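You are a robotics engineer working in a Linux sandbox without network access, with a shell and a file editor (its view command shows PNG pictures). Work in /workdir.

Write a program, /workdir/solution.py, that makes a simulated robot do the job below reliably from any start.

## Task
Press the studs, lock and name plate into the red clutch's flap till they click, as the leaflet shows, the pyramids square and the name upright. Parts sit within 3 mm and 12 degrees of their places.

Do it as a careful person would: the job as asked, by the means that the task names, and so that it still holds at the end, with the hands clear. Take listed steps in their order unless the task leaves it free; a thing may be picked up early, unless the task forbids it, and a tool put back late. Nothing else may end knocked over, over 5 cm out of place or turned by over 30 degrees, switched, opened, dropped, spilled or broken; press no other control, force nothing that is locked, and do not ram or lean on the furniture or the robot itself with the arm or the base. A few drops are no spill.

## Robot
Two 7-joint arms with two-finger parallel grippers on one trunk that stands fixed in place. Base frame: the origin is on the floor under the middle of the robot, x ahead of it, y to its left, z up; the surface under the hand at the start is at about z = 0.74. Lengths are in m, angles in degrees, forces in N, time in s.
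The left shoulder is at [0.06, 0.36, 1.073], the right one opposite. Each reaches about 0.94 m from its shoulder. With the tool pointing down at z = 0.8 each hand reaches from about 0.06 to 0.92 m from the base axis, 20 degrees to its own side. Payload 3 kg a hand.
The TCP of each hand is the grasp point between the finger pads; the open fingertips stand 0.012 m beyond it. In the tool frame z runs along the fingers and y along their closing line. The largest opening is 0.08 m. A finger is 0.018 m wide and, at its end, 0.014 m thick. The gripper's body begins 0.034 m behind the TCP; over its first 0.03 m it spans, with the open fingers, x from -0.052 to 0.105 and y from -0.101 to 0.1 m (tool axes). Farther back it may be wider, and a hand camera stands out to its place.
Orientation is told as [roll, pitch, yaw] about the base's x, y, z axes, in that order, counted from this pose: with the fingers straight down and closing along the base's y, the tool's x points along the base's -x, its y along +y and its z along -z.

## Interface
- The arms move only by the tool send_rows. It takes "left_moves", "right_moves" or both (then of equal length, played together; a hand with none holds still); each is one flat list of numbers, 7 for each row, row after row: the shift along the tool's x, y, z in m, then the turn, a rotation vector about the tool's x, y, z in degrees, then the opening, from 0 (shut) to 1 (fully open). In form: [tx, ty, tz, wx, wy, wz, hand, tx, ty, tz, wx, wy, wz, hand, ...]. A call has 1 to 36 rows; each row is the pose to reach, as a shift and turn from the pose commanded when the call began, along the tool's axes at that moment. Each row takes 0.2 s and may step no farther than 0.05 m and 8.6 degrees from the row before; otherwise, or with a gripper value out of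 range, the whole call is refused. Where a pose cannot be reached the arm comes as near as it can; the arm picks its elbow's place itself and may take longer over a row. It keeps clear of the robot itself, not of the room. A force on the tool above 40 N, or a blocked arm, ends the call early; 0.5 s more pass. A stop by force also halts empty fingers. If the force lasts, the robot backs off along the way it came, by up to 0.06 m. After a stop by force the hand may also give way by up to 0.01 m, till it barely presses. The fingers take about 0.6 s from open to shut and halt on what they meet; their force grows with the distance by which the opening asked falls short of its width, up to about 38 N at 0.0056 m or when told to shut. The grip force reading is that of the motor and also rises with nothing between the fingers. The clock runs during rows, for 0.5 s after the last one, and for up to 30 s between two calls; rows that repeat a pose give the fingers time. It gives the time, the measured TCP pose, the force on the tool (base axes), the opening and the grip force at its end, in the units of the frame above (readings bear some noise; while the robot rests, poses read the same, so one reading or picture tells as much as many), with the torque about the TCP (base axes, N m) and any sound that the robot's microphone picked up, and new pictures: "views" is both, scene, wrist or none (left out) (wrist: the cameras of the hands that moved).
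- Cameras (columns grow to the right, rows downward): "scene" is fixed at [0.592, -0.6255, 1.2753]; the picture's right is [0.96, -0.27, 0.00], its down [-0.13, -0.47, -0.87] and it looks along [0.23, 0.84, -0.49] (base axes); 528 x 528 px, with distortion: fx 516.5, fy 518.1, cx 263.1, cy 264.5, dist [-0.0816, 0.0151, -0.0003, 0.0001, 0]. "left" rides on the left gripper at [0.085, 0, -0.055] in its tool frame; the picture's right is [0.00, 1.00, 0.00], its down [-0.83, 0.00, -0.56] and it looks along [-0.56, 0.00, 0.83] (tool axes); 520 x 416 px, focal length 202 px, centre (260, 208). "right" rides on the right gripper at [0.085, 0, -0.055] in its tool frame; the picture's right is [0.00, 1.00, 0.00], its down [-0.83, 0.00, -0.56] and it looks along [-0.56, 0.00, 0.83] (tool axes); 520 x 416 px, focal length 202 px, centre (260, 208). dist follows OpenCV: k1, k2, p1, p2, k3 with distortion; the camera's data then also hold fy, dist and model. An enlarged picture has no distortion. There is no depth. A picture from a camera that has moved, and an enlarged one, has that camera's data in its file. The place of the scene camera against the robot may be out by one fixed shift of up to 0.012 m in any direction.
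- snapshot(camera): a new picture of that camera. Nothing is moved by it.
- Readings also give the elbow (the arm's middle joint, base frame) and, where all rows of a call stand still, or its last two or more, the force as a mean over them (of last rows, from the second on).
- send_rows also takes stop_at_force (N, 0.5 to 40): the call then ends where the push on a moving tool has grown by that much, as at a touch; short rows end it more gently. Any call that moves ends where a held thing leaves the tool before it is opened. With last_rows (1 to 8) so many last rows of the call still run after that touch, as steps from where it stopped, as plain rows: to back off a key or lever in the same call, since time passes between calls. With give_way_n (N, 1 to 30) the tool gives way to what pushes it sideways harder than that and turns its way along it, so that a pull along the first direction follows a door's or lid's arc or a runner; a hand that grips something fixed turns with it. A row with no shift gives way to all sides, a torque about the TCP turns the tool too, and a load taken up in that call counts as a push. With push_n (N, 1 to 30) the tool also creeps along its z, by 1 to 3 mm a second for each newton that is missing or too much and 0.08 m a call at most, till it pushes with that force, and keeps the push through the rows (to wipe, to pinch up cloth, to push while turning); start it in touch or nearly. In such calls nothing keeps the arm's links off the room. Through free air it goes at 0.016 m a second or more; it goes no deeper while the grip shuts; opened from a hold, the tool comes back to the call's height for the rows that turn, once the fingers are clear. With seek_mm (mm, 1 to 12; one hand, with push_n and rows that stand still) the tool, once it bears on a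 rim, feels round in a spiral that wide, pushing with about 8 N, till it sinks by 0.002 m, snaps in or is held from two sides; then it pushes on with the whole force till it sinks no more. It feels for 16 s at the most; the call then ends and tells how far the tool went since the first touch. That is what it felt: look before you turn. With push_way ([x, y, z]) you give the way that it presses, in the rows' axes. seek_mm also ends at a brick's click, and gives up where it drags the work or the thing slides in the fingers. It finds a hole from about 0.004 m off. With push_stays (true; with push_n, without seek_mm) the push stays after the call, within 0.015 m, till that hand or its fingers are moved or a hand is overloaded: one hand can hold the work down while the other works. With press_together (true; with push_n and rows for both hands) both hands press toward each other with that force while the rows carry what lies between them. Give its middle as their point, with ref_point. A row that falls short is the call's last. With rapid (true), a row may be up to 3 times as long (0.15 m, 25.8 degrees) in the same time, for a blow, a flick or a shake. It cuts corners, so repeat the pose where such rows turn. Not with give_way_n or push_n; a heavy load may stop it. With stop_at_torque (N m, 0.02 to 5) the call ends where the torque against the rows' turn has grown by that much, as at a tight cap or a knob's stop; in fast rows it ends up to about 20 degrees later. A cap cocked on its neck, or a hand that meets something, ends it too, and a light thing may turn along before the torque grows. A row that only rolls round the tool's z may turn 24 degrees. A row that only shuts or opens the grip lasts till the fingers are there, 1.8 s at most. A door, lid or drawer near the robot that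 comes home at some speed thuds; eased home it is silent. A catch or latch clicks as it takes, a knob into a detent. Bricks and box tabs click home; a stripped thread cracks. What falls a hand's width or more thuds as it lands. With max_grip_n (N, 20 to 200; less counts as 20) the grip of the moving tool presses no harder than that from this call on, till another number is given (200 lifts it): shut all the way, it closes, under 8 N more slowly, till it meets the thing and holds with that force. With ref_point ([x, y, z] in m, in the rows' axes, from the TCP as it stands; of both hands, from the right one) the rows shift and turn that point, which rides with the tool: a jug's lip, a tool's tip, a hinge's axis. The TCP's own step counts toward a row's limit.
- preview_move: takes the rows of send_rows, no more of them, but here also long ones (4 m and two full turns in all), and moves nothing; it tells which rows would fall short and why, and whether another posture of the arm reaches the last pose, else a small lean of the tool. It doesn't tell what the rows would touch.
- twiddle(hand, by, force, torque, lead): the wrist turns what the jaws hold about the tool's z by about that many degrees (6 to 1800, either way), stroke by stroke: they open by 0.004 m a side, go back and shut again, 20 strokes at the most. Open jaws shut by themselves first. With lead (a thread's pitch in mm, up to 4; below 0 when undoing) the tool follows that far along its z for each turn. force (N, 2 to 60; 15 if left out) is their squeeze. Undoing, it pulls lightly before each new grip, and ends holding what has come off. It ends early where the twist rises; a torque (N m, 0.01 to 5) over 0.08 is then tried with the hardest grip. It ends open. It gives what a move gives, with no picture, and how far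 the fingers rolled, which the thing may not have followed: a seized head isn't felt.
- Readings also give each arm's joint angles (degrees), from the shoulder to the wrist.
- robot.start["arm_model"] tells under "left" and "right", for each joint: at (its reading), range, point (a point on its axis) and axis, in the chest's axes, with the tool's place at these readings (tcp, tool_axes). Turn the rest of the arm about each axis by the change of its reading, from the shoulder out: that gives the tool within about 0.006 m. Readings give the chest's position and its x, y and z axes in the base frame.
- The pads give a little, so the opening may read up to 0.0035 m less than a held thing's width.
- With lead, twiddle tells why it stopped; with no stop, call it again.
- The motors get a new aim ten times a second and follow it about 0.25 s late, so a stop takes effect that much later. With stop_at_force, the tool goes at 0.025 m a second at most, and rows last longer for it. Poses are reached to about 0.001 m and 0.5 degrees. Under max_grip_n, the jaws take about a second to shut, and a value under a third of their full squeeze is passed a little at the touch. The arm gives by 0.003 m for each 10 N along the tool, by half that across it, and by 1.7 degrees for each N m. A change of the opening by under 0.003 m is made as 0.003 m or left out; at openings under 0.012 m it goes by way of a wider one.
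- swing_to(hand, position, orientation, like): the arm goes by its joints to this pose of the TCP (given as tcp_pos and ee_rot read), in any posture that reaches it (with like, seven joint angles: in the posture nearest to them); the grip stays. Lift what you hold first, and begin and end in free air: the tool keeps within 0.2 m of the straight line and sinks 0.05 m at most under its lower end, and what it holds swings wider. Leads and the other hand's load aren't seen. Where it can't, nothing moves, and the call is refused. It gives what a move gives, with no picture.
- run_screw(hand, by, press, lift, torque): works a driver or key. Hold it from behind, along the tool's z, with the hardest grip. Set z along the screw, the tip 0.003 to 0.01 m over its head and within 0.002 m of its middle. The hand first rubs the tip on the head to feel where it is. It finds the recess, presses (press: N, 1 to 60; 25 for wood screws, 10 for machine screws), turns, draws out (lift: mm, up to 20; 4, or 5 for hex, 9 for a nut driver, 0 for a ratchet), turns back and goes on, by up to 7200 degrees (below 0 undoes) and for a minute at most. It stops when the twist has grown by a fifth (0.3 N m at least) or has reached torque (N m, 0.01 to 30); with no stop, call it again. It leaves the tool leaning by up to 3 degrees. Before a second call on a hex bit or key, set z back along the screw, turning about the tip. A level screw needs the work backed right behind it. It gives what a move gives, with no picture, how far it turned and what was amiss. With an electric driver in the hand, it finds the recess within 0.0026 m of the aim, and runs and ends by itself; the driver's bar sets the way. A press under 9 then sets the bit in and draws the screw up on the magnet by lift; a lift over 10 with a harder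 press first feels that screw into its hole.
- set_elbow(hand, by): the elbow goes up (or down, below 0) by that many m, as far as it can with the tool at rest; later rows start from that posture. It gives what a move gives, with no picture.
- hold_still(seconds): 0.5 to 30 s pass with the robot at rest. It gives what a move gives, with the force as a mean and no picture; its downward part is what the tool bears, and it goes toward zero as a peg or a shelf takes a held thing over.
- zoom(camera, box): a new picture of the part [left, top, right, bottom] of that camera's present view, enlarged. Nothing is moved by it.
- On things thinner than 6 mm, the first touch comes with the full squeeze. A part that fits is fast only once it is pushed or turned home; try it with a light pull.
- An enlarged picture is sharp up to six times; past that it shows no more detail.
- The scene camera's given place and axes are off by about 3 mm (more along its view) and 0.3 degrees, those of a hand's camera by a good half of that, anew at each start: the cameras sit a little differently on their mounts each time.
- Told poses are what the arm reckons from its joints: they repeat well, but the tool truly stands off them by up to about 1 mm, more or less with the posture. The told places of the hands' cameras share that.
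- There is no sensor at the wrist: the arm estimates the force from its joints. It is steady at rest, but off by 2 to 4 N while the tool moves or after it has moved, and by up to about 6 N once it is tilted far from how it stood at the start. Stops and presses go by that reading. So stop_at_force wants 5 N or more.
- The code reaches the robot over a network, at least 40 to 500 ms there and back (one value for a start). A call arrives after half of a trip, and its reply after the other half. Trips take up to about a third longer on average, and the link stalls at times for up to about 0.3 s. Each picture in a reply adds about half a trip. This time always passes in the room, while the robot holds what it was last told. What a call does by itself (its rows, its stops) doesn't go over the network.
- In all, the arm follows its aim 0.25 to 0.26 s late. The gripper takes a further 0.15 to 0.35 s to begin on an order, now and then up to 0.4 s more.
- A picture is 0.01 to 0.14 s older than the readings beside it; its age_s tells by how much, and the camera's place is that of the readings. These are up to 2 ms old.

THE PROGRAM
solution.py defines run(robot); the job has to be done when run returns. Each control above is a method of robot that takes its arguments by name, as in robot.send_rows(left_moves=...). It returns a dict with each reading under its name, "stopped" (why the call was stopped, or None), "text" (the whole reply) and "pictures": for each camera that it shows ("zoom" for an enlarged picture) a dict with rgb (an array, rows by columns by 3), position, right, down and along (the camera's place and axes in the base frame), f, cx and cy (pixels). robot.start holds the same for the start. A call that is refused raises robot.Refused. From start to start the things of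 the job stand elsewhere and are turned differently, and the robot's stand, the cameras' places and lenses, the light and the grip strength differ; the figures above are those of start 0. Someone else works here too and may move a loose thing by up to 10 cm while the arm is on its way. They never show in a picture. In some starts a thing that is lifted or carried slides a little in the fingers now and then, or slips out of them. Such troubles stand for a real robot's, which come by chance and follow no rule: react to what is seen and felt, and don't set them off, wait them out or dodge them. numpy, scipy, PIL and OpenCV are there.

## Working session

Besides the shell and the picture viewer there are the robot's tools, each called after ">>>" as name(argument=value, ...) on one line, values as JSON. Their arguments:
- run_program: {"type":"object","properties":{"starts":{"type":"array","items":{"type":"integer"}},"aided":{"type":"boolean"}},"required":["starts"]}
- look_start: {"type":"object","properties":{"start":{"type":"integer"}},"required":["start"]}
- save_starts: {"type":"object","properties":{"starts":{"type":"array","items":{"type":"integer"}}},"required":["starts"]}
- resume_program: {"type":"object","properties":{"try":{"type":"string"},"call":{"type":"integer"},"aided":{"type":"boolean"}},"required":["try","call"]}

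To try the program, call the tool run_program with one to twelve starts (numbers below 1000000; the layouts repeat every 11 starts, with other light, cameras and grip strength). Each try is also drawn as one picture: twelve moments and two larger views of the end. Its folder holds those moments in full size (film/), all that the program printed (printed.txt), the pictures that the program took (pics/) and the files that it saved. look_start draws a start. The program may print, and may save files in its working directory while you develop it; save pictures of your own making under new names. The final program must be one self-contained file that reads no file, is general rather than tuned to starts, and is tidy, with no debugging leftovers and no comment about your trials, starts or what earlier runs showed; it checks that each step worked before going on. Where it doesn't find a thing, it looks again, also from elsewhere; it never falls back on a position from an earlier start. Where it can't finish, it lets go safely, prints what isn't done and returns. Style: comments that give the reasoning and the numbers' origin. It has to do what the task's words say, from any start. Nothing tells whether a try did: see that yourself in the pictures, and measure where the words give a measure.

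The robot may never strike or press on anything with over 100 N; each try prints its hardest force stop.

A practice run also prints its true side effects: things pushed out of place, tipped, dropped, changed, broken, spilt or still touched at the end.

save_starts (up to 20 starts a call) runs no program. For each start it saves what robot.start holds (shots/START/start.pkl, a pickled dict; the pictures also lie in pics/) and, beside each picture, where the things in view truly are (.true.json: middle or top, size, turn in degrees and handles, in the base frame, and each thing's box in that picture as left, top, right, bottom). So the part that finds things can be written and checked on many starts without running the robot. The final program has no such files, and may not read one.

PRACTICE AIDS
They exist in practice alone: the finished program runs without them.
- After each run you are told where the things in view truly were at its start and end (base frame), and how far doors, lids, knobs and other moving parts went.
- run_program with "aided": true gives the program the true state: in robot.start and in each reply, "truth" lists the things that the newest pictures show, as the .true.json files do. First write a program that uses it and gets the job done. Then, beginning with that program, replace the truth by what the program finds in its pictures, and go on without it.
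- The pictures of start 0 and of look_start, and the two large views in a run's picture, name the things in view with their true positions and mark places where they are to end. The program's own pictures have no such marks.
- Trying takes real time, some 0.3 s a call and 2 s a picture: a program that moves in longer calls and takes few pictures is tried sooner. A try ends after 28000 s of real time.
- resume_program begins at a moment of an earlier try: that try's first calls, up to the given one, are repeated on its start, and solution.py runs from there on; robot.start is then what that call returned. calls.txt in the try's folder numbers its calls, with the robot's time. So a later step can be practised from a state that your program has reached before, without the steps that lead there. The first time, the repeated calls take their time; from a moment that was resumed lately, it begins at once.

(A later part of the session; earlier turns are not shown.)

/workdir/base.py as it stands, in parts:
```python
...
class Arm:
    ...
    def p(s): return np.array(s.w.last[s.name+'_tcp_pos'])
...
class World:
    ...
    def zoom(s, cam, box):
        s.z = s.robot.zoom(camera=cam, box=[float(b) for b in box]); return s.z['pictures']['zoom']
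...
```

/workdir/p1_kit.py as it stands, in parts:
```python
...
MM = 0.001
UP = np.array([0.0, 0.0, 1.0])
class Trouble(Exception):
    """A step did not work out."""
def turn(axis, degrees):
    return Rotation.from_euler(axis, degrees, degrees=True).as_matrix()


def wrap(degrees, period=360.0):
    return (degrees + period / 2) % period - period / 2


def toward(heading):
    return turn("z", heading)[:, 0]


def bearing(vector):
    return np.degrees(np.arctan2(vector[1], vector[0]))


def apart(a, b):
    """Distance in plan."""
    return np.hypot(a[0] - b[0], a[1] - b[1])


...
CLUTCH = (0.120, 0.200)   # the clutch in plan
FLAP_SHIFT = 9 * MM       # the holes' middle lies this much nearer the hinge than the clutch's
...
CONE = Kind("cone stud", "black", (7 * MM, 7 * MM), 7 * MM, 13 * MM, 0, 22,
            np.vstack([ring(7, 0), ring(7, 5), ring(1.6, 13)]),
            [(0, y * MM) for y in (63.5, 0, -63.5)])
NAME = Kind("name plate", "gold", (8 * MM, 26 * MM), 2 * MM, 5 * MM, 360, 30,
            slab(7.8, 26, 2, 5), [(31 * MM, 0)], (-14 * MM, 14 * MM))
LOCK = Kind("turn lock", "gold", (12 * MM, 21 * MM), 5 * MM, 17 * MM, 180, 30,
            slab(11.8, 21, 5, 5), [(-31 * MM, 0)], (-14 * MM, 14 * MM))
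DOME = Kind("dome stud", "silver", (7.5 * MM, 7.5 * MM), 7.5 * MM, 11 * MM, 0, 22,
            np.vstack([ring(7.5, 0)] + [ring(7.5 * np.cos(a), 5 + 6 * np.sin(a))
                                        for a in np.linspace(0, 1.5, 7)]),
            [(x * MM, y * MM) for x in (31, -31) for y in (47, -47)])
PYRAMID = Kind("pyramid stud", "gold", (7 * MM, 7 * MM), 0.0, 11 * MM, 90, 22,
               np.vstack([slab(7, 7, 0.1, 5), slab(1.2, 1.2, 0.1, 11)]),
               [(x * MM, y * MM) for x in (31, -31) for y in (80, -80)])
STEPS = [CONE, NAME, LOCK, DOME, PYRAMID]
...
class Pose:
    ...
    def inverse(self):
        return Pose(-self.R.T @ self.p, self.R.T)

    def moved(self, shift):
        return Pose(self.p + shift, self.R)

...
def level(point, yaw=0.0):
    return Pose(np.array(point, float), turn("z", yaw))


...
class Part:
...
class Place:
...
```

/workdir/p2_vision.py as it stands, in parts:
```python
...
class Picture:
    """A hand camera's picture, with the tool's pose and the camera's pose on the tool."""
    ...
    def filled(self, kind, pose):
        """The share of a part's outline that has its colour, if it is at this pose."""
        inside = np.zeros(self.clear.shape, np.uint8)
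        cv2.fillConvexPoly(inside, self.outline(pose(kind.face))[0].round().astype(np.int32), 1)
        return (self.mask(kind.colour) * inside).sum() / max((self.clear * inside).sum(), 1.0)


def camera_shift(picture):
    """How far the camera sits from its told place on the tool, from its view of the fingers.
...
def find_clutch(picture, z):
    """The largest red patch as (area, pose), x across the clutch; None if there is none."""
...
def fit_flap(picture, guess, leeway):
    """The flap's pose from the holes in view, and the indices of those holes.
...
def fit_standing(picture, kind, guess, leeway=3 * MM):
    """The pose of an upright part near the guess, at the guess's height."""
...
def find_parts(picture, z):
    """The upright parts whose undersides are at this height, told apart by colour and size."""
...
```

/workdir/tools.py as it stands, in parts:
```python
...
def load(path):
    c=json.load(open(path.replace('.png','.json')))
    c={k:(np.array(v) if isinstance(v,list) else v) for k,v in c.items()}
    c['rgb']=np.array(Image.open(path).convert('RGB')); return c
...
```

View /workdir/v/a.png

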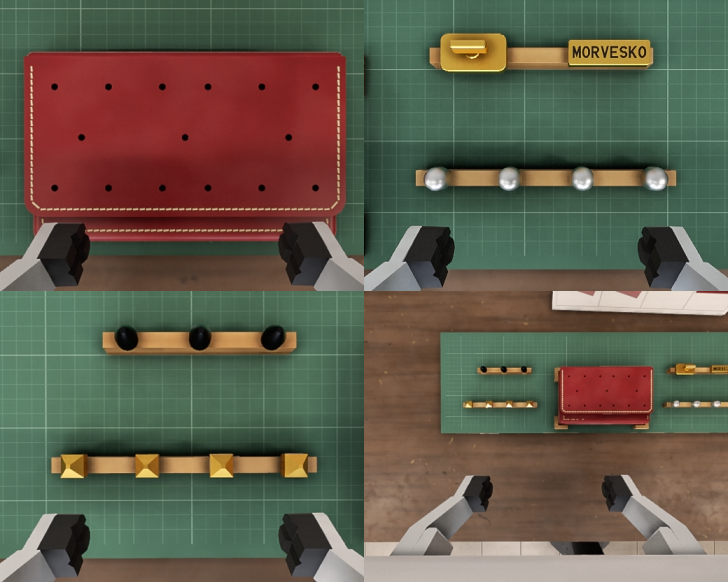

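View /workdir/v/b.png

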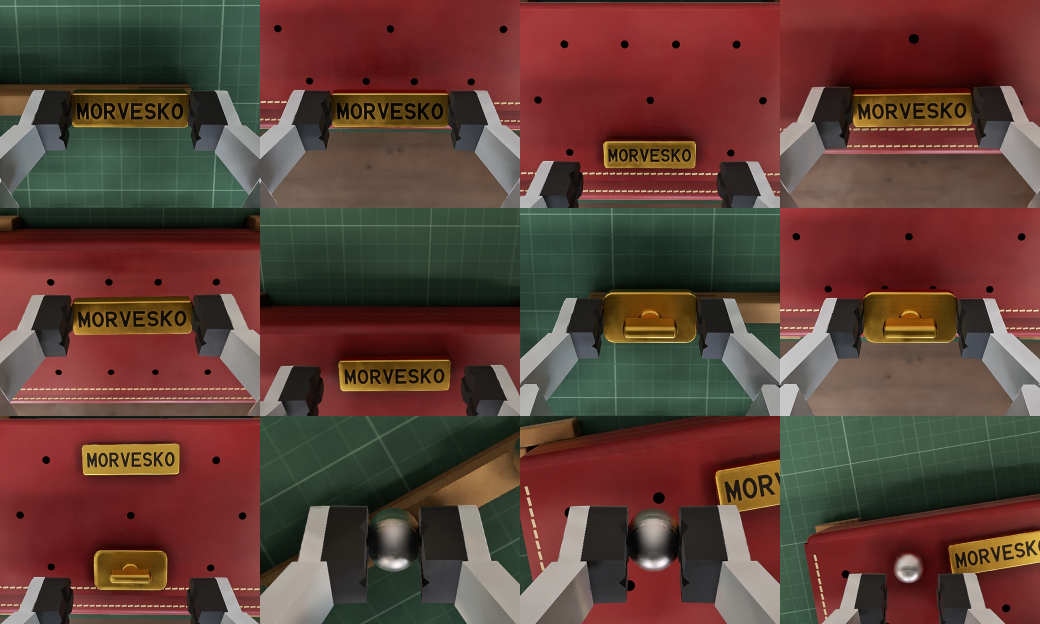

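```bash
cd /workdir; cat > p3_arm.py <<'E'
# ------------------------------------------------------------------------------------ hands

FULL = 0.08                             # the largest opening
TOE = np.array([-9 * MM, 0, 12 * MM])   # the pads' lowest corner when the hand leans
DOWN_VIEW = 34                          # at this lean the camera looks straight down
TOUCH = 5                               # the least force that the moving arm can tell


def lean(heading, tilt):
    """Tool axes with the fingers leaning toward the heading and the camera on that side."""
    return turn("z", heading) @ turn("y", -tilt) @ np.diag([1.0, -1.0, -1.0])


def steps_between(start, end, pace):
    """Poses of the rows from start to end: pace m and 8 degrees apart at the most."""
    change = start.inverse() * end
    spin = Rotation.from_matrix(change.R).as_rotvec(degrees=True)
    count = int(np.ceil(max(1, np.linalg.norm(change.p) / pace, np.linalg.norm(spin) / 8)))
    return [start * Pose(change.p * k / count, Rotation.from_rotvec(spin * k / count, degrees=True).as_matrix())
            for k in range(1, count + 1)]


class Hand:
    """One arm. Rows count from the commanded pose, which no reading tells: `aim` tracks it."""

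    def __init__(self, robot, name):
        self.robot, self.name, self.side = robot, name, 1 if name == "left" else -1
        self.shoulder = np.add(robot.start["chest position"], robot.start["arm_model"][name]["point"][0])
        self.note(robot.start)
        self.aim, self.gap = self.tool, FULL
        self.lens = robot.start["pictures"][name]
        axes = np.column_stack([self.lens[axis] for axis in ("right", "down", "along")])
        self.mount = self.tool.inverse() * Pose(self.lens["position"], Rotation.from_matrix(axes).as_matrix())

    def note(self, reply):
        angles = Rotation.from_euler("xyz", reply[self.name + "_ee_rot"], degrees=True)
        self.tool = Pose(np.array(reply[self.name + "_tcp_pos"]), angles.as_matrix() @ np.diag([-1.0, 1.0, -1.0]))
        self.opening, self.stopped = reply[self.name + "_opening"], reply["stopped"]
        self.clicked = any(line.startswith("heard") and ("snap" in line or "click" in line)
                           for line in reply["text"].splitlines())

    def send(self, poses, **options):
        """Play rows through these poses; False if something stopped them."""
        for first in range(0, len(poses), 36):
            chunk, rows = poses[first:first + 36], []
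            for pose in chunk:
                change = self.aim.inverse() * pose
                rows += [*change.p, *Rotation.from_matrix(change.R).as_rotvec(degrees=True), self.gap / FULL]
            self.note(self.robot.send_rows(**{self.name + "_moves": [float(v) for v in rows]}, **options))
            self.aim = self.tool if self.stopped else chunk[-1]
            if self.stopped:
                return False
        return True

    def glide(self, *poses, pace=0.04):
        """Through free air by way of the poses, and make sure of arriving."""
        for _ in range(3):
            rows = []
            for pose in poses:      # the arm lags by a row, so a repeated row keeps each corner
                rows += steps_between(rows[-1] if rows else self.aim, pose, pace) + [pose]
            if not self.send(rows):
                raise Trouble(f"the {self.name} hand was stopped: {self.stopped}")
            # Friction leaves the tool half a millimetre off at random; more than that means
            # that `aim` has drifted from the commanded pose.
            miss = np.linalg.norm(self.tool.p - self.aim.p)
            self.aim = steps_between(self.aim, self.tool, np.inf)[-1] if miss > 2 * MM else self.halfway()
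            if miss <= 2 * MM:
                return
            poses = poses[-1:]
        raise Trouble(f"the {self.name} hand does not get to {poses[0].p.round(3)}")

    def halfway(self):
        spin = Rotation.from_matrix(self.tool.R @ self.aim.R.T).as_rotvec()
        return Pose((self.aim.p + self.tool.p) / 2, Rotation.from_rotvec(spin / 2).as_matrix() @ self.aim.R)

    def travel(self, pose, height):
        """Up to this height if need be, across, and down to the pose."""
        over = [end.moved(UP * (height - end.p[2])) for end in (self.aim, pose) if end.p[2] < height - MM]
        self.glide(*over, pose)

    def feel(self, pose, force, pace=2 * MM):
        """Slowly toward the pose; True if it met this force on the way."""
        return not self.send(steps_between(self.aim, pose, pace), stop_at_force=force)

    def grip(self, gap):
        self.gap = gap
        self.send([self.aim])

    def look(self, point=None, width=None):
        """A picture: the whole view, or enlarged to show this width round a point."""
        if point is None:
            shot = self.robot.snapshot(camera=self.name)["pictures"][self.name]
        else:
            x, y, depth = (self.tool * self.mount).inverse()(point)
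            size = np.array(self.lens["rgb"].shape[1::-1])
            half = size / 2 * min(1, self.lens["f"] * width / depth / size[0])
            middle = np.clip(self.lens["f"] * np.array([x, y]) / depth + [self.lens["cx"], self.lens["cy"]],
                             half, size - half)
            box = [float(v) for v in np.r_[middle - half, middle + half]]
            shot = self.robot.zoom(camera=self.name, box=box)["pictures"]["zoom"]
        return Picture(shot, self.tool, self.mount, self.opening)

    def calibrate(self):
        """The camera is up to 2 mm from where it is told to be: as much as a hole is wide."""
        shift, _ = camera_shift(self.look(self.tool.p, 0.13))
        self.mount = self.mount.moved(shift)

    def reaches(self, pose):
        """The arm's model: the wrist lies 0.207 m back along the tool and 0.088 m off its axis,
        and within 0.719 m of the shoulder, less a reserve for pressing. The last joint ends
        35 degrees inward of the arm's direction."""
        along, out = pose.R[:, 2], pose.p - self.shoulder
        across = out - (out @ along) * along
        wrist = out - 0.207 * along - 0.088 * across / np.linalg.norm(across)
        outward = self.side * wrap(bearing(pose.R[:, 0]) - bearing(out))
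        return np.linalg.norm(wrist) < 0.711 and -35 <= outward <= 65


E
cat > p4_plan.py <<'E'
# --------------------------------------------------------------------------------- planning

# More lean reaches farther, but leaves less of the pads on a part's 5 mm shoulder.
TILTS = (20, 23, 26, 29, 32)
WIDE, NARROW = 8 * MM, 3.5 * MM     # opening beyond a part's width: on a rail, and on the flap


def grip_pose(kind, seat, heading, tilt):
    """The tool's pose for a part that stands at seat. The pads' lowest corner stays 1.5 mm over
    what the part stands on, and just behind its middle, so that they meet the shoulder."""
    R = lean(heading, tilt)
    return Pose(seat + 1.5 * MM * UP - (len(kind.pins) + 1) * MM * toward(heading) - R @ TOE, R)


def hand_points(gap):
    """Points on the fingertips and on the underside of the gripper's body, in the tool's frame."""
    def grid(*axes):
        return np.array(list(itertools.product(*axes))) * MM

    tip = grid(np.linspace(-9, 9, 7), gap / 2 / MM + np.linspace(0, 14.8, 5), (12, 6, 0))
    return np.vstack([tip, tip * [1, -1, 1], grid((-30, -15, 0, 15, 30), np.linspace(-101, 101, 25), [-34]),
                      grid([-52], np.linspace(-30, 30, 7), [-34])])


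def clearance(points, blocks):
    """The least distance of points from blocks, each (pose, half sizes, corner radius, height)."""
    least = np.inf
    for pose, half, corner, height in blocks:
        local = pose.inverse()(points)
        beside = np.linalg.norm(np.maximum(np.abs(local[:, :2]) - half + corner, 0), axis=1) - corner
        least = min(least, np.hypot(np.maximum(beside, 0), np.maximum(local[:, 2] - height, 0)).min())
    return least


@dataclass(eq=False)
class Leg:
    """One hand's carry of a part to a place. Headings count from the yaw of each."""
    hand: Hand
    tilt: float
    take: float
    give: float
    place: Place
    cost: float


class Planner:
    """Finds which hand takes which part where, and how it has to be held."""

    def __init__(self, hands, flap, parts, places):
        self.hands, self.flap, self.parts, self.places = hands, flap, parts, places
        self.known = {}

    def stances(self, kind, site, hand, tilt):
        """{heading: cost} of the grips that work at a site, which is a part or a place."""
        if (site, hand, tilt) in self.known:
            return self.known[site, hand, tilt]
        seat = site.pose if isinstance(site, Part) else self.flap * site.on_flap
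        blocks = [(part.pose, part.kind.half, part.kind.corner, part.kind.height) for part in self.parts
                  if 5 * MM < apart(part.pose.p, seat.p) < 0.15]
        on_flap = seat.p[2] > self.flap.p[2] - 5 * MM
        if not on_flap:
            blocks.append((self.flap * level([-FLAP_SHIFT, 0, 0]), np.array(CLUTCH) / 2, 0, 0))
        points, found = hand_points(2 * kind.half[1] + (NARROW if on_flap else WIDE)), {}
        for heading in range(-180, 180, {0: 5, 90: 90}.get(kind.repeat, 180)):
            tool = grip_pose(kind, seat.p, seat.yaw + heading, tilt)
            if hand.reaches(tool) and (room := clearance(tool(points), blocks)) > 1.2 * MM:
                askew = wrap(seat.yaw + heading - bearing(seat.p - hand.shoulder))
                found[heading] = max(0, 4 - room / MM) + (askew / 40) ** 2
        self.known[site, hand, tilt] = found
        return found

    def leg(self, kind, start, place):
        """The best single carry, or None. The lean is the same at both ends: the pins stay upright."""
        legs = []
        for hand, tilt in itertools.product(self.hands, TILTS):
            takes, gives = (self.stances(kind, site, hand, tilt) for site in (start, place))
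            legs += [Leg(hand, tilt, take, give, place, 6 + ((tilt - 20) / 3) ** 2 + takes[take] + gives[give])
                     for take in takes for give in gives if not kind.repeat or (take - give) % kind.repeat == 0]
        return min(legs, key=lambda leg: leg.cost, default=None)

    def routes(self, part, place):
        """Straight there, or by way of free holes where the other hand takes the part over."""
        yield [self.leg(part.kind, part, place)]
        for stop in self.places:
            if stop is not place and not stop.part and (stop.kind is part.kind or len(stop.kind.pins) > 1
                                                        and stop.kind.pins == part.kind.pins):
                yield [self.leg(part.kind, part, stop), self.leg(part.kind, stop, place)]

    def next_route(self, kind):
        """(part, legs) for the hardest open place, while the easy ones can still serve as stops."""
        def cost(choice):
            return sum(leg.cost for leg in choice[1])

        best = []
        for place in self.places:
            if place.kind is kind and not (place.part and place.part.home):
                parts = [part for part in self.parts if part.kind is kind and not part.home
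                         and place.part in (None, part)]
                choices = [(part, legs) for part in parts for legs in self.routes(part, place) if all(legs)]
                best += sorted(choices, key=cost)[:1]
        if not best:
            raise Trouble(f"no {kind.name} can be brought to its place")
        return max(best, key=cost)


E
cat > t2.py <<'E'
import pickle,time
exec(''.join(open(f).read() for f in ('p1_kit.py','p2_vision.py','p3_arm.py','p4_plan.py')))
class Rb: start=pickle.load(open('shots/0/start.pkl','rb'))
hands=[Hand(Rb,n) for n in ('left','right')]
print(hands[0].mount.p,hands[0].mount.R.round(4),hands[0].shoulder)
TR={CONE:[(.851,y) for y in (.179,.225,.271)],PYRAMID:[(.771,y) for y in (.166,.212,.258,.304)],DOME:[(.771,-y) for y in (.166,.212,.258,.304)],LOCK:[(.851,-.189)],NAME:[(.851,-.275)]}
import sys
for dx in (0,0.004):
 for yc in (.122,.022,-.028):
    flap=level([.795+dx,yc,.7908]); parts=[Part(k,level([x,y+yc,.7643])) for k in STEPS for x,y in TR[k]]
    places=[Place(k,level([x,y,0])) for k in STEPS for x,y in k.places]
    print('yc',yc,dx); t=time.time()
    for k in STEPS:
        for _ in k.places:
            part,legs=Planner(hands,flap,parts,places).next_route(k)
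            if dx==0 or len(legs)>1 or legs[0].tilt>26: print('  ',k.name,((part.pose.p-flap.p)[1]*1000).round(),*[f'| {l.hand.name} t{l.tilt} {l.take}>{l.give} {(l.place.on_flap.p[:2]*1000).round()} c{l.cost:.1f}' for l in legs])
            part.pose=flap*legs[-1].place.on_flap; part.home=True; legs[-1].place.part=part
    print(time.time()-t)
E
python3 t2.py
```

```text
[ 0.0856 -0.0004 -0.0556] [[ 1.000e-03 -8.265e-01 -5.630e-01]
 [ 1.000e+00  7.000e-04  8.000e-04]
 [-3.000e-04 -5.630e-01  8.265e-01]] [0.0599 0.36   1.0729]
yc 0.122 0
   cone stud 179.0 | left t20 -5>-20 [  0. -64.] c6.0
   cone stud 225.0 | left t20 0>-20 [0. 0.] c6.0
   cone stud 271.0 | left t20 0>-15 [ 0. 64.] c6.0
   name plate -275.0 | right t26 0>0 [-31.   0.] c10.9 | left t20 0>0 [31.  0.] c6.4
   turn lock -189.0 | right t26 0>0 [-31.   0.] c11.0
   dome stud -212.0 | left t20 -30>40 [-31.  47.] c7.9
   dome stud -166.0 | left t20 -20>40 [31. 47.] c7.9
   dome stud -304.0 | right t20 15>65 [-31. -47.] c6.7 | left t20 -40>-40 [ 31. -47.] c6.4
   dome stud -258.0 | right t20 15>65 [-31. -47.] c6.7
   pyramid stud 258.0 | left t20 0>0 [-31. -80.] c8.4
   pyramid stud 212.0 | left t20 0>0 [ 31. -80.] c8.3
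   pyramid stud 304.0 | left t20 0>0 [-31.  80.] c8.1
   pyramid stud 166.0 | left t20 0>0 [31. 80.] c8.1
2.347348928451538
yc 0.022 0
   cone stud 271.0 | left t20 -5>-30 [  0. -64.] c6.0
   cone stud 179.0 | left t20 -10>-20 [ 0. 64.] c6.0
   cone stud 225.0 | left t20 -10>-25 [0. 0.] c6.0
   name plate -275.0 | right t23 0>0 [31.  0.] c7.5
   turn lock -189.0 | right t20 0>0 [-31.   0.] c6.6
   dome stud -258.0 | right t20 10>60 [-31. -47.] c7.2 | left t20 -40>40 [31. 47.] c8.4
   dome stud -304.0 | right t20 5>55 [ 31. -47.] c8.3
   dome stud -212.0 | right t20 15>60 [-31. -47.] c7.2
   dome stud -166.0 | right t20 15>40 [-31.  47.] c6.0
   pyramid stud 304.0 | left t20 0>0 [-31. -80.] c8.6 | right t20 0>0 [ 31. -80.] c10.7
   pyramid stud 258.0 | left t20 0>0 [-31. -80.] c8.6
   pyramid stud 212.0 | left t20 0>0 [-31.  80.] c8.3
   pyramid stud 166.0 | left t20 0>0 [31. 80.] c8.3
2.474912166595459
yc -0.028 0
   cone stud 179.0 | left t23 -15>-30 [  0. -64.] c7.0
   cone stud 271.0 | left t20 -10>-30 [0. 0.] c6.0
   cone stud 225.0 | left t20 -10>-25 [ 0. 64.] c6.0
   name plate -275.0 | right t20 0>0 [31.  0.] c6.4
   turn lock -189.0 | right t20 0>0 [-31.   0.] c6.5
   dome stud -212.0 | right t20 10>0 [-31. -47.] c8.4
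   dome stud -258.0 | right t20 5>-40 [ 31. -47.] c8.3
   dome stud -166.0 | right t23 15>40 [31. 47.] c7.4
   dome stud -304.0 | right t20 0>40 [-31.  47.] c6.1
   pyramid stud 304.0 | left t20 0>0 [-31.  80.] c8.4 | right t20 0>0 [ 31. -80.] c10.8
   pyramid stud 258.0 | left t23 0>0 [-31. -80.] c9.8
   pyramid stud 212.0 | left t20 0>0 [-31.  80.] c8.5
   pyramid stud 166.0 | left t20 0>0 [31. 80.] c8.5
2.469619035720825
yc 0.122 0.004
   name plate -275.0 | right t26 0>0 [-31.   0.] c10.9 | left t20 0>0 [31.  0.] c6.4
   dome stud -304.0 | right t20 15>65 [-31. -47.] c6.7 | left t20 -40>-40 [ 31. -47.] c6.4
2.284885883331299
yc 0.022 0.004
   dome stud -258.0 | right t20 10>60 [-31. -47.] c7.2 | left t20 -40>40 [31. 47.] c8.4
   pyramid stud 304.0 | left t20 0>0 [-31. -80.] c8.6 | right t20 0>0 [ 31. -80.] c10.6
2.4645893573760986
yc -0.028 0.004
   pyramid stud 304.0 | left t20 0>0 [-31.  80.] c8.4 | right t20 0>0 [ 31. -80.] c10.8
2.402819871902466
```

```bash
cd /workdir; df -h . | tail -1; du -sh runs; cat > p5_job.py <<'E'
# ---------------------------------------------------------------------------------- the job

CRUISE = 46 * MM    # TCP over the flap at which a carried pin clears the lock by 7 mm
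HOVER = 28 * MM     # from this far over its goal a hand sees it past the fingers
PROUD = 1.2 * MM    # a part stands this high in the flap's holes till it is pressed
RAILS = (0.016, 0.235)  # the middle of the rails at either end, from the holes' middle


class Job:
    def __init__(self, robot):
        self.hands = [Hand(robot, "left"), Hand(robot, "right")]
        self.flap, self.parts = None, []
        self.places = [Place(kind, level([x, y, 0])) for kind in STEPS for x, y in kind.places]

    # -- getting about

    def park(self, hand):
        """Back from the board and out to the hand's own side, clear of the other arm's work."""
        y = hand.side * max(0.34, hand.side * self.flap.p[1] + 0.38)
        spot = Pose(np.array([self.flap.p[0] - 0.24, y, self.flap.p[2] + 0.14]), lean(0, TILTS[0]))
        if np.linalg.norm(hand.aim.p - spot.p) > 0.02:
            hand.travel(spot, self.flap.p[2] + CRUISE)

    def bring(self, hand, pose):
        for other in self.hands:
            if other is not hand:
                self.park(other)
        hand.travel(pose, self.flap.p[2] + CRUISE)

    def view(self, point):
        """A picture from 0.15 m straight over a point, past the open fingers of the nearer hand."""
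        hand = min(self.hands, key=lambda hand: apart(hand.shoulder, point))
        heading = wrap(self.flap.yaw, 180)
        spot = point - 0.055 * toward(heading) + 0.062 * UP
        spot[2] = max(spot[2], self.flap.p[2] + CRUISE)
        hand.gap = FULL
        self.bring(hand, Pose(spot, lean(heading, DOWN_VIEW)))
        return hand.look(point, 0.235)

    # -- finding things

    def survey(self):
        """Turn the hands round, each camera by the outer side, and find the clutch from high up."""
        for x, y in ((0.66, 0.25), (0.5, 0.2), (0.6, 0.45)):
            found = []
            for hand in self.hands:
                spot = Pose(np.array([x, hand.side * y, TABLE + 0.26]), lean(0, DOWN_VIEW))
                if hand.aim.R[0, 0] < 0:
                    hand.glide(Pose((hand.aim.p + spot.p) / 2, lean(90 * hand.side, 0)), spot)
                    hand.calibrate()
                else:
                    hand.glide(spot)
                found.append(find_clutch(hand.look(), TABLE + FLAP_OVER_TABLE))
            if any(found):
                self.flap = max(filter(None, found), key=lambda clutch: clutch[0])[1]
                return
        raise Trouble("the clutch is not to be seen")

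    def find_flap(self):
        """A picture of the whole flap, whose pose is set from it."""
        for back in (0, 0.02, -0.02):
            picture = self.view(self.flap([back, 0, 0]))
            clutch = find_clutch(picture, self.flap.p[2])
            if clutch:
                flap, holes = fit_flap(picture, clutch[1], 0.02)
                note("flap", picture, flap=flap, holes=len(holes))  # DEV
                if len(holes) >= 5:
                    self.flap = flap
                    return picture
                self.flap = clutch[1]
        raise Trouble("the flap's holes are not to be seen")

    def find_loose_parts(self):
        for shift in (0, 0.05, -0.03):
            for end in (1, -1):
                picture = self.view(self.flap([RAILS[0], end * (RAILS[1] + shift), -FLAP_OVER_RAIL]))
                for part in find_parts(picture, self.flap.p[2] - FLAP_OVER_RAIL):
                    if all(apart(part.pose.p, known.pose.p) > 10 * MM for known in self.parts):
                        self.parts.append(part)
                note("rails", picture, count=len(self.parts))  # DEV
            if all(sum(part.kind is kind for part in self.parts) >= len(kind.places) for kind in STEPS):
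                return

    def follow_flap(self, picture):
        """The clutch lies loose between its blocks, so every press may shift it a little."""
        flap, holes = fit_flap(picture, self.flap, 10 * MM)
        self.flap = level([*flap.p[:2], self.flap.p[2]], flap.yaw)
        for place in self.places:
            if place.part:
                rise = 0 if place.part.home else PROUD
                place.part.pose = self.flap * place.on_flap.moved(rise * UP)
        return flap, holes

    # -- one carry

    def take(self, part, leg):
        """Grip a part where it stands and draw it out. Returns its origin in the tool's frame."""
        hand, kind = leg.hand, part.kind
        stand = next((place for place in self.places if place.part is part), None)
        hand.gap = 2 * kind.half[1] + WIDE
        self.bring(hand, grip_pose(kind, part.pose.p + HOVER * UP, part.pose.yaw + leg.take, leg.tilt))
        picture = hand.look(part.pose.p, 0.1)
        seen = fit_standing(picture, kind, part.pose)
        note("take", picture, kind=kind, part=seen, was=part.pose, filled=picture.filled(kind, seen))  # DEV
        if picture.filled(kind, seen) < 0.3:
            raise Trouble(f"the {kind.name} is not where it was")
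        part.pose = seen
        if stand:
            hand.grip(2 * kind.half[1] + NARROW + MM)
        if hand.feel(grip_pose(kind, seen.p, seen.yaw + leg.take, leg.tilt), 2 * TOUCH, 4 * MM):
            raise Trouble(f"the fingers met something on the way to the {kind.name}")
        hand.grip(0)
        if abs(hand.opening - 2 * kind.half[1] + 1.3 * MM) > 2 * MM:
            raise Trouble(f"the fingers did not close on the {kind.name}")
        if stand:
            stand.part = None
        held = hand.tool.inverse()(seen.p) * [1, 0, 1]
        note("gripped", hand.look(hand.tool.p, 0.1), kind=kind, part=seen, held=held)  # DEV
        hand.aim = Pose(hand.tool.p, hand.aim.R)
        hand.glide(hand.aim.moved(12 * MM * UP), pace=6 * MM)
        return held

    def give(self, part, leg, held):
        """Set the held part's pins into the holes of its place."""
        hand, kind = leg.hand, part.kind

        def tool_at(goal, rise):
            R = lean(goal.yaw + leg.give, leg.tilt)
            return Pose(goal.p + rise * UP - R @ held, R)

        goal = self.flap * leg.place.on_flap
        self.bring(hand, tool_at(goal, HOVER + 2 * MM).moved(-(kind.half[0] - 6 * MM) * toward(goal.yaw + leg.give)))
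        picture = hand.look(hand.tool(held) + 0.01 * hand.tool.R[:, 0], 0.12)
        flap, holes = self.follow_flap(picture)
        goal = self.flap * leg.place.on_flap
        note("give", picture, kind=kind, part=Pose(hand.tool(held), goal.R), flap=flap, holes=len(holes), held=held)  # DEV
        hand.glide(tool_at(goal, PIN + 3 * MM), pace=10 * MM)
        near = hand.tool(held) - goal.p  # DEV
        hand.feel(tool_at(goal, -3 * MM), TOUCH)
        height = hand.tool(held)[2] - goal.p[2]
        note("touch", near=near * 1000, at=(hand.tool(held) - goal.p) * 1000, stopped=bool(hand.stopped))  # DEV
        if height > (PIN + PROUD) / 2:
            way = hand.aim.R.T @ -UP
            hand.send([hand.aim] * 5, push_n=9, push_way=[float(v) for v in way], seek_mm=4)
            hand.aim = hand.tool
            height = hand.tool(held)[2] - goal.p[2]
            note("seek", at=(hand.tool(held) - goal.p) * 1000, text=True)  # DEV
            if height > (PIN + PROUD) / 2:
                raise Trouble(f"the {kind.name} did not find its hole")
        leg.place.part, part.pose = part, goal.moved(PROUD * UP)

    def press(self, part, hand):
        """The stretched arm is stiffer along itself than upward, so a press straight down would
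        also shove the clutch away: aim a little toward the shoulder."""
        way = -UP - 0.15 * toward(bearing(hand.tool.p - hand.shoulder))
        before = hand.tool.p  # DEV
        hand.feel(hand.aim.moved(30 * MM * way), part.kind.press, 2.5 * MM)
        note("press", moved=(hand.tool.p - before) * 1000, click=hand.clicked, force=True)  # DEV
        part.home = hand.clicked

    def let_go(self, part, hand):
        """Open by little, as the neighbours are close, and rise with no load on the part."""
        hand.aim = hand.tool
        hand.grip(2 * part.kind.half[1] + NARROW)
        hand.glide(hand.aim.moved(12 * MM * UP), pace=6 * MM)

    def fit(self, kind):
        part, legs = Planner(self.hands, self.flap, self.parts, self.places).next_route(kind)
        for leg in legs:
            note("LEG", kind=kind, hand=leg.hand.name, tilt=leg.tilt, take=leg.take, give=leg.give, to=leg.place.on_flap.p[:2] * 1000)  # DEV
            self.give(part, leg, self.take(part, leg))
            if leg is legs[-1]:
                self.press(part, leg.hand)
            self.let_go(part, leg.hand)
        if not part.home:
            raise Trouble(f"the {kind.name} did not click")


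def run(robot):
    robot = watched(robot)  # DEV
    job = Job(robot)
    try:
        job.survey()
        job.find_flap()
        job.find_loose_parts()
        for kind in STEPS:
            for _ in kind.places:
                job.fit(kind)
        note("end", job.view(job.flap.p))  # DEV
        for hand in job.hands:
            job.park(hand)
    except (Trouble, robot.Refused) as trouble:
        print("Not finished:", trouble)
        for hand in job.hands:  # DEV
            note("trouble", hand.look(), text=True)  # DEV
    robot.save()  # DEV
E
cat > devtail.py <<'E'


# ---- development logging
import pickle
np.set_printoptions(precision=1, suppress=True, linewidth=220)
LOG, WATCH = [], []


class watched:
    def __init__(s, robot):
        s.robot, s.start, s.Refused, s.truth, s.calls, s.last, s.shot = robot, robot.start, robot.Refused, [], 0, robot.start, None
        WATCH[:] = [s]

    def __getattr__(s, name):
        def call(**kw):
            r = getattr(s.robot, name)(**kw)
            s.calls += 1
            if r.get("pictures"):
                s.truth = r.get("truth", [])
                s.shot = list(r["pictures"].values())[0]
            if "time" in r and name not in ("zoom", "snapshot"):
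                s.last = r
                extra = [l for l in r["text"].split("\n") if not l.startswith(("left_", "right_", "time", "chest", "left joints", "right joints", "stops so far"))
                         and "changed by as much as was asked" not in l and l != "heard: snap"]
                if extra:
                    print(f"   [{s.calls}] {r['time']}", extra)
            return r
        return call

    def save(s):
        pickle.dump(LOG, open("log.pkl", "wb"))


def note(tag, picture=None, **kw):
    w = WATCH[0]
    out, rec = [], dict(tag=tag, call=w.calls, time=w.last["time"])
    for k, v in kw.items():
        if k == "text":
            continue
        if k == "force":
            out.append(f"F={w.last['left_contact_force']},{w.last['right_contact_force']}")
            continue
        if isinstance(v, Kind):
            v = v.name
        if isinstance(v, Pose):
            rec[k] = (v.p, v.R)
            out.append(f"{k}={v.p * 1000}/{wrap(v.yaw):.1f}")
            continue
        rec[k] = v
        out.append(f"{k}={v * 1000 if k == 'held' else round(v, 2) if isinstance(v, float) else v}")
    if picture is not None:
        shot = {k: v for k, v in w.shot.items() if k != "rgb"}
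        shot["jpg"] = cv2.imencode(".jpg", w.shot["rgb"][..., ::-1], [cv2.IMWRITE_JPEG_QUALITY, 97, cv2.IMWRITE_JPEG_SAMPLING_FACTOR, cv2.IMWRITE_JPEG_SAMPLING_FACTOR_444])[1]
        mount = picture.tool.inverse() * picture.camera
        rec.update(shot=shot, tool=(picture.tool.p, picture.tool.R), mount=(mount.p, mount.R), opening=picture.opening, truth=w.truth)
        if "part" in kw and w.truth:
            T = [t for t in w.truth if t["name"] == kw["kind"].name]
            if T:
                t = min(T, key=lambda t: np.linalg.norm(np.array(t["centre"]) - kw["part"].p))
                base = np.array([*t["centre"][:2], t["foot_top_z"][0] + PIN])
                out.append(f"TRUE-part={(base - kw['part'].p) * 1000} yaw {t['yaw']} tilt {t['tilt']}")
        if "flap" in kw and w.truth:
            for t in w.truth:
                if t["name"] == "box clutch":
                    out.append(f"TRUE-flap={(np.array([t['centre'][0] + .009, t['centre'][1], t['foot_top_z'][1]]) - kw['flap'].p) * 1000} yaw {t['yaw']}")
    LOG.append(rec)
    print(f"[{w.calls}] {w.last['time']} {tag}", *out)
E
cat > build.sh <<'E'
#!/bin/bash
# build.sh dev -> solution.py with logging; build.sh -> the clean program
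cd /workdir
if [ "$1" = dev ]; then cat p[1-9]_*.py devtail.py > solution.py; else cat p[1-9]_*.py | grep -v '# DEV$' > solution.py; fi
python3 -m py_compile solution.py && wc -l solution.py
E
chmod +x build.sh; ./build.sh dev
```

```text
/dev/vda        252G  1.7G   80G   2% /
206M	runs
884 solution.py
```

>>> run_program(starts=[0,2,3], aided=true)

```text
start 0: the program ran to its end; ended at 161 s after 78 calls; force stops 0; side effects: none; picture: runs/010_start0/film.png
truly, at the start (base frame, m): pyramid stud middle [0.771, 0.426, 0.767], turned -90.0 degrees; pyramid stud middle [0.771, 0.38, 0.767], turned -90.0 degrees; pyramid stud middle [0.771, 0.334, 0.767], turned -90.0 degrees; pyramid stud middle [0.771, 0.288, 0.767], turned -90.0 degrees; dome stud middle [0.771, -0.044, 0.767], turned -90.0 degrees; dome stud middle [0.771, -0.09, 0.767], turned -90.0 degrees; dome stud middle [0.771, -0.136, 0.767], turned -90.0 degrees; dome stud middle [0.771, -0.182, 0.767], turned -90.0 degrees; cone stud middle [0.851, 0.393, 0.768], turned -90.0 degrees; cone stud middle [0.851, 0.347, 0.768], turned -90.0 degrees; cone stud middle [0.851, 0.301, 0.768], turned -90.0 degrees; turn lock middle [0.851, -0.067, 0.77], turned -90.0 degrees; name plate middle [0.851, -0.153, 0.764], turned -90.0 degrees; box clutch middle [0.786, 0.122, 0.771], turned -90.0 degrees; clutch board middle [0.826, 0.122, 0.752], turned -90.0 degrees
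truly, at the end (base frame, m): pyramid stud middle [0.771, 0.288, 0.767], turned -90.0 degrees; dome stud middle [0.771, -0.044, 0.767], turned -90.0 degrees; dome stud middle [0.771, -0.09, 0.767], turned -90.0 degrees; dome stud middle [0.771, -0.136, 0.767], turned -90.0 degrees; dome stud middle [0.771, -0.182, 0.767], turned -90.0 degrees; cone stud middle [0.793, 0.186, 0.794], turned -105.0 degrees; cone stud middle [0.793, 0.123, 0.794], turned -110.0 degrees; cone stud middle [0.793, 0.059, 0.794], turned -109.0 degrees; turn lock middle [0.851, -0.067, 0.77], turned -90.0 degrees; name plate middle [0.762, 0.123, 0.79], turned -90.0 degrees; box clutch middle [0.785, 0.123, 0.771], turned -90.0 degrees; clutch board middle [0.826, 0.122, 0.752], turned -90.0 degrees; studded clutch leaflet middle [1.098, 0.022, 0.873], turned -92.0 degrees
w -90.0 tilt 0
[33] 69.0 gripped kind=cone stud part=[851.5 346.9 765.7]/0.0 held=[-7.7 -0.  15.2] TRUE-part=[-0.5  0.1 -1.7] yaw -90.0 tilt 0
[36] 75.3 give kind=cone stud part=[793.5 122.  821.5]/0.1 flap=[794.2 121.5 791.5]/0.1 holes=6 held=[-7.7 -0.  15.2] TRUE-part=[-0.5  0.  -1.5] yaw -110.0 tilt 0 TRUE-flap=[ 0.8  0.5 -1.5] yaw -90.0
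[38] 80.2 touch near=[0.1 0.1 8.8] at=[0.3 0.4 0.9] stopped=True
[39] 82.8 press moved=[-0.3 -0.3 -2.4] click=True F=[-1.3, 0.0, 0.4],[0.0, -0.5, -0.9]
[41] 87.3 LEG kind=cone stud hand=left tilt=20 take=0 give=-15 to=[ 0.  63.5]
[43] 90.9 take kind=cone stud part=[851.7 392.6 765.7]/0.0 was=[851.5 392.5 765.7]/0.0 filled=0.8 TRUE-part=[-0.7  0.4 -1.7] yaw -90.0 tilt 0
[46] 96.0 gripped kind=cone stud part=[851.7 392.6 765.7]/0.0 held=[-7.5 -0.  14.8] TRUE-part=[-0.7  0.4 -1.7] yaw -90.0 tilt 0
[49] 101.7 give kind=cone stud part=[793.4 185.5 821.8]/0.2 flap=[794.4 122.  792. ]/0.2 holes=6 held=[-7.5 -0.  14.8] TRUE-part=[-0.4  0.5 -1.8] yaw -105.0 tilt 0 TRUE-flap=[ 0.6 -0.  -2. ] yaw -90.0
[51] 106.4 touch near=[ 0.2 -0.4  8.8] at=[ 0.2 -0.1  1.1] stopped=True
[52] 109.5 press moved=[-0.6  0.1 -4.1] click=True F=[-0.3, -0.6, 3.9],[0.0, -0.7, 0.5]
[54] 113.0 LEG kind=name plate hand=right tilt=26 take=0 give=0 to=[-31.   0.]
[58] 122.1 take kind=name plate part=[ 852.3 -152.   765.7]/-0.1 was=[ 850.8 -152.   765.7]/-0.0 filled=0.73 TRUE-part=[-1.3 -1.  -1.7] yaw -90.0 tilt 0
[61] 127.4 gripped kind=name plate part=[ 852.3 -152.   765.7]/-0.1 held=[-7.5 -0.  14.9] TRUE-part=[-1.3 -0.  -1.7] yaw -90.0 tilt 0
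[64] 133.4 give kind=name plate part=[760.5 122.5 821.6]/-0.1 flap=[793.2 122.6 790.5]/-0.1 holes=4 held=[-7.5 -0.  14.9] TRUE-part=[-1.5  0.5 -1.6] yaw -90.0 tilt 0 TRUE-flap=[ 0.8  0.4 -0.5] yaw -90.0
[66] 138.5 touch near=[ 0.1 -0.2  8.4] at=[ 0.7 -0.2 -0.1] stopped=True
[68] 142.0 LEG kind=name plate hand=left tilt=20 take=0 give=0 to=[31.  0.]
[71] 150.0 take kind=name plate part=[763.  121.6 793.4]/0.1 was=[762.2 122.6 793.4]/-0.1 filled=0.78 TRUE-part=[-2.   0.4 -2.4] yaw -90.0 tilt 0
[75] 157.3 gripped kind=name plate part=[763.  121.6 793.4]/0.1 held=[-7.  -0.  14.6] TRUE-part=[-1.   0.4 -2.4] yaw -90.0 tilt 0
   [76] 159.5 ['stopped in row 3 (left hand): the held thing left the tool; the commanded pose is now the measured one']
Not finished: the left hand was stopped: stopped in row 3 (left hand): the held thing left the tool; the commanded pose is now the measured one
[77] 159.5 trouble
[78] 159.5 trouble

start 2: the program ran to its end; ended at 353 s after 219 calls; force stops 0; side effects: none; picture: runs/010_start2/film.png
truly, at the start (base frame, m): pyramid stud middle [0.771, 0.326, 0.767], turned -90.0 degrees; pyramid stud middle [0.771, 0.28, 0.767], turned -90.0 degrees; pyramid stud middle [0.771, 0.234, 0.767], turned -90.0 degrees; pyramid stud middle [0.771, 0.188, 0.767], turned -90.0 degrees; dome stud middle [0.771, -0.144, 0.767], turned -90.0 degrees; dome stud middle [0.771, -0.19, 0.767], turned -90.0 degrees; dome stud middle [0.771, -0.236, 0.767], turned -90.0 degrees; dome stud middle [0.771, -0.282, 0.767], turned -90.0 degrees; cone stud middle [0.851, 0.293, 0.768], turned -90.0 degrees; cone stud middle [0.851, 0.247, 0.768], turned -90.0 degrees; cone stud middle [0.851, 0.201, 0.768], turned -90.0 degrees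; turn lock middle [0.851, -0.167, 0.77], turned -90.0 degrees; name plate middle [0.851, -0.253, 0.764], turned -90.0 degrees
truly, at the end (base frame, m): pyramid stud middle [0.824, -0.058, 0.793], turned -90.0 degrees; pyramid stud middle [0.762, -0.058, 0.793], turned -90.0 degrees; pyramid stud middle [0.761, 0.102, 0.793], turned -90.0 degrees; pyramid stud middle [0.823, 0.102, 0.793], turned -89.0 degrees; dome stud middle [0.761, 0.069, 0.793], turned -65.0 degrees; dome stud middle [0.762, -0.025, 0.793], turned -45.0 degrees; dome stud middle [0.823, 0.069, 0.793], turned 41.0 degrees; dome stud middle [0.824, -0.025, 0.793], turned -41.0 degrees; cone stud middle [0.793, -0.041, 0.794], turned -111.0 degrees; cone stud middle [0.792, 0.022, 0.794], turned -104.0 degrees; cone stud middle [0.792, 0.086, 0.794], turned -100.0 degrees; turn lock middle [0.761, 0.022, 0.796], turned -90.0 degrees; name plate middle [0.823, 0.022, 0.79], turned -90.0 degrees
[793.4  22.  790.7]/0.1 holes=2 held=[-7.5 -0.  13.7] TRUE-part=[-0.3  0.4  0.5] yaw -90.0 tilt 0 TRUE-flap=[ 0.6  0.  -0.7] yaw -90.0
[173] 280.9 touch near=[-0.   0.1  9.2] at=[-0.5  0.1  1.3] stopped=True
[174] 283.0 press moved=[-0.1 -0.2 -1.4] click=True F=[-0.5, 0.3, 1.9],[-1.4, -0.4, 2.7]
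[176] 285.5 LEG kind=pyramid stud hand=left tilt=20 take=0 give=0 to=[-31. -80.]
[179] 291.6 take kind=pyramid stud part=[771.  281.3 763.8]/-0.0 was=[770.9 281.2 763.8]/-0.1 filled=0.94 TRUE-part=[ 0.  -1.3  0.2] yaw -90.0 tilt 0
[182] 295.1 gripped kind=pyramid stud part=[771.  281.3 763.8]/-0.0 held=[-7.9  0.  13.8] TRUE-part=[ 0.  -0.3  0.2] yaw -90.0 tilt 0
[185] 300.1 give kind=pyramid stud part=[761.6 -57.9 820.7]/0.1 flap=[793.7  22.7 790.3]/0.1 holes=1 held=[-7.9  0.  13.8] TRUE-part=[-0.6 -1.1  1.3] yaw -90.0 tilt 0 TRUE-flap=[ 0.3 -0.7 -0.3] yaw -90.0
[187] 304.0 touch near=[0.5 0.  9.3] at=[ 0.3 -0.5  0.9] stopped=True
[188] 306.5 press moved=[-0.3  0.2 -2.1] click=True F=[-0.4, 0.5, 1.3],[-0.6, -0.4, -0.2]
[190] 309.1 LEG kind=pyramid stud hand=left tilt=20 take=0 give=0 to=[-31.  80.]
[192] 312.4 take kind=pyramid stud part=[770.9 235.2 763.8]/0.1 was=[770.4 235.3 763.8]/0.5 filled=0.95 TRUE-part=[ 0.1 -1.2  0.2] yaw -90.0 tilt 0
[195] 315.9 gripped kind=pyramid stud part=[770.9 235.2 763.8]/0.1 held=[-7.8 -0.  14.3] TRUE-part=[ 0.1 -1.2  0.2] yaw -90.0 tilt 0
[198] 319.9 give kind=pyramid stud part=[761.7 102.5 820. ]/0.1 flap=[793.   22.7 790.3]/0.1 holes=1 held=[-7.8 -0.  14.3] TRUE-part=[ 0.3 -0.5  1. ] yaw -90.0 tilt 0 TRUE-flap=[-0.  -0.7 -0.3] yaw -90.0
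[200] 323.6 touch near=[-0.1  0.2  8.6] at=[-0.2 -0.2  1.1] stopped=True
[201] 325.9 press moved=[-0.2  0.3 -2.5] click=True F=[0.2, -0.1, 1.1],[-0.9, -0.8, -0.6]
[203] 328.9 LEG kind=pyramid stud hand=left tilt=20 take=0 give=0 to=[31. 80.]
[205] 331.2 take kind=pyramid stud part=[771.2 188.9 763.8]/-0.3 was=[770.8 188.9 763.8]/-0.1 filled=0.78 TRUE-part=[-0.2 -0.9  0.2] yaw -90.0 tilt 0
[208] 334.7 gripped kind=pyramid stud part=[771.2 188.9 763.8]/-0.3 held=[-7.7  0.  13.7] TRUE-part=[-0.2 -0.9  0.2] yaw -90.0 tilt 0
[211] 338.3 give kind=pyramid stud part=[822.7 103.1 820.7]/0.1 flap=[793.   23.3 790.3]/0.1 holes=1 held=[-7.7  0.  13.7] TRUE-part=[-0.7 -1.1  0.3] yaw -89.0 tilt 0 TRUE-flap=[ 0.  -1.3 -0.3] yaw -90.0
[213] 341.9 touch near=[-0.  -0.2  9.4] at=[-0.  -0.4  1.2] stopped=True
[214] 344.3 press moved=[-0.2  0.  -2.1] click=True F=[0.2, -0.1, 2.5],[-0.7, -0.4, 0.8]
[218] 349.4 end

start 3: the program ran to its end; ended at 348 s after 206 calls; force stops 0; side effects: none; picture: runs/010_start3/film.png
truly, at the start (base frame, m): pyramid stud middle [0.771, 0.276, 0.767], turned -90.0 degrees; pyramid stud middle [0.771, 0.23, 0.767], turned -90.0 degrees; pyramid stud middle [0.771, 0.184, 0.767], turned -90.0 degrees; pyramid stud middle [0.771, 0.138, 0.767], turned -90.0 degrees; dome stud middle [0.771, -0.194, 0.767], turned -90.0 degrees; dome stud middle [0.771, -0.24, 0.767], turned -90.0 degrees; dome stud middle [0.771, -0.286, 0.767], turned -90.0 degrees; dome stud middle [0.771, -0.332, 0.767], turned -90.0 degrees; cone stud middle [0.851, 0.243, 0.768], turned -90.0 degrees; cone stud middle [0.851, 0.197, 0.768], turned -90.0 degrees; cone stud middle [0.851, 0.151, 0.768], turned -90.0 degrees; turn lock middle [0.851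, -0.217, 0.77], turned -90.0 degrees; name plate middle [0.851, -0.303, 0.764], turned -90.0 degrees; box clutch middle [0.786, -0.028, 0.771], turned -90.0 degrees
truly, at the end (base frame, m): pyramid stud middle [0.824, -0.108, 0.793], turned -90.0 degrees; pyramid stud middle [0.762, -0.108, 0.793], turned -90.0 degrees; pyramid stud middle [0.761, 0.052, 0.793], turned -90.0 degrees; pyramid stud middle [0.823, 0.052, 0.793], turned -89.0 degrees; dome stud middle [0.823, 0.019, 0.793], turned -65.0 degrees; dome stud middle [0.761, -0.075, 0.793], turned -102.0 degrees; dome stud middle [0.823, -0.075, 0.793], turned -136.0 degrees; dome stud middle [0.761, 0.019, 0.793], turned -50.0 degrees; cone stud middle [0.792, 0.035, 0.794], turned -105.0 degrees; cone stud middle [0.792, -0.028, 0.794], turned -109.0 degrees; cone stud middle [0.792, -0.092, 0.794], turned -105.0 degrees; turn lock middle [0.761, -0.028, 0.796], turned -90.0 degrees; name plate middle [0.823, -0.028, 0.79], turned -90.0 degrees
truly, parts that move: parcel scale switch turns from -7 (shut) to 7 (open) degrees: -7 at the start, -7 to -7 on the way, -7 at the end
0.2 flap=[792.7 -28.1 790.9]/0.2 holes=1 held=[-8.3 -0.  15.1] TRUE-part=[-0.  -0.4  0.1] yaw -89.0 tilt 0 TRUE-flap=[ 1.3  0.1 -0.9] yaw -90.0
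[159] 268.8 touch near=[0.  0.1 8.9] at=[ 0.2 -0.1  1.3] stopped=True
[160] 271.5 press moved=[-0.3 -0.2 -3.4] click=True F=[0.8, -1.7, -0.3],[1.4, -1.9, 1.6]
[162] 274.2 LEG kind=pyramid stud hand=left tilt=20 take=0 give=0 to=[-31. -80.]
[165] 280.6 take kind=pyramid stud part=[770.8 230.9 764.4]/0.4 was=[771.3 231.3 764.4]/0.3 filled=0.95 TRUE-part=[ 0.2 -0.9 -0.4] yaw -90.0 tilt 0
[168] 284.3 gripped kind=pyramid stud part=[770.8 230.9 764.4]/0.4 held=[-7.5  0.  14.1] TRUE-part=[ 0.2 -0.9 -0.4] yaw -90.0 tilt 0
[171] 289.4 give kind=pyramid stud part=[ 760.2 -108.3  821. ]/0.2 flap=[792.6 -28.  790.9]/0.2 holes=1 held=[-7.5  0.  14.1] TRUE-part=[-0.2  0.3  0. ] yaw -90.0 tilt 0 TRUE-flap=[ 1.4 -0.  -0.9] yaw -90.0
[173] 293.3 touch near=[-0.2  0.1  9.5] at=[ 0.  -0.3  1.1] stopped=True
[174] 295.7 press moved=[-0.5  0.3 -1.3] click=True F=[0.9, 0.4, 2.9],[-0.1, -0.3, -0.6]
[176] 298.5 LEG kind=pyramid stud hand=left tilt=20 take=0 give=0 to=[-31.  80.]
[178] 301.8 take kind=pyramid stud part=[770.9 184.7 764.4]/-0.3 was=[771.6 184.7 764.4]/0.3 filled=0.94 TRUE-part=[ 0.1 -0.7 -0.4] yaw -90.0 tilt 0
[181] 305.5 gripped kind=pyramid stud part=[770.9 184.7 764.4]/-0.3 held=[-7.5 -0.  14.4] TRUE-part=[ 0.1 -0.7 -0.4] yaw -90.0 tilt 0
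[184] 309.6 give kind=pyramid stud part=[760.2  52.  821.5]/0.2 flap=[792.9 -27.6 790.9]/0.2 holes=1 held=[-7.5 -0.  14.4] TRUE-part=[-0.2 -1.  -0.5] yaw -90.0 tilt 1 TRUE-flap=[ 0.1 -0.4 -0.9] yaw -90.0
[186] 313.7 touch near=[0.  0.6 9.4] at=[0.  0.3 1.2] stopped=True
[187] 316.1 press moved=[-0.6 -0.2 -1.5] click=True F=[0.0, -1.0, 1.8],[0.2, -1.3, 1.9]
[189] 318.9 LEG kind=pyramid stud hand=left tilt=20 take=0 give=0 to=[31. 80.]
[191] 321.1 take kind=pyramid stud part=[771.1 139.1 764.4]/-0.1 was=[771.8 138.1 764.4]/-2.0 filled=0.95 TRUE-part=[-0.1 -1.1 -0.4] yaw -90.0 tilt 0
[194] 324.9 gripped kind=pyramid stud part=[771.1 139.1 764.4]/-0.1 held=[-7.6 -0.  13.9] TRUE-part=[-0.1 -1.1 -0.4] yaw -90.0 tilt 0
[197] 328.5 give kind=pyramid stud part=[822.6  52.6 821.6]/0.2 flap=[792.6 -27.7 790.9]/0.2 holes=1 held=[-7.6 -0.  13.9] TRUE-part=[ 0.4 -0.6 -0.6] yaw -90.0 tilt 0 TRUE-flap=[ 0.4 -0.3 -0.9] yaw -90.0
[199] 332.5 touch near=[-0.7  0.2  8.7] at=[ 0.3 -0.3  1.5] stopped=True
[200] 335.2 press moved=[-0.5  0.2 -1.4] click=True F=[-0.3, 0.1, 2.6],[0.2, 0.3, 0.0]
[205] 344.8 end
```

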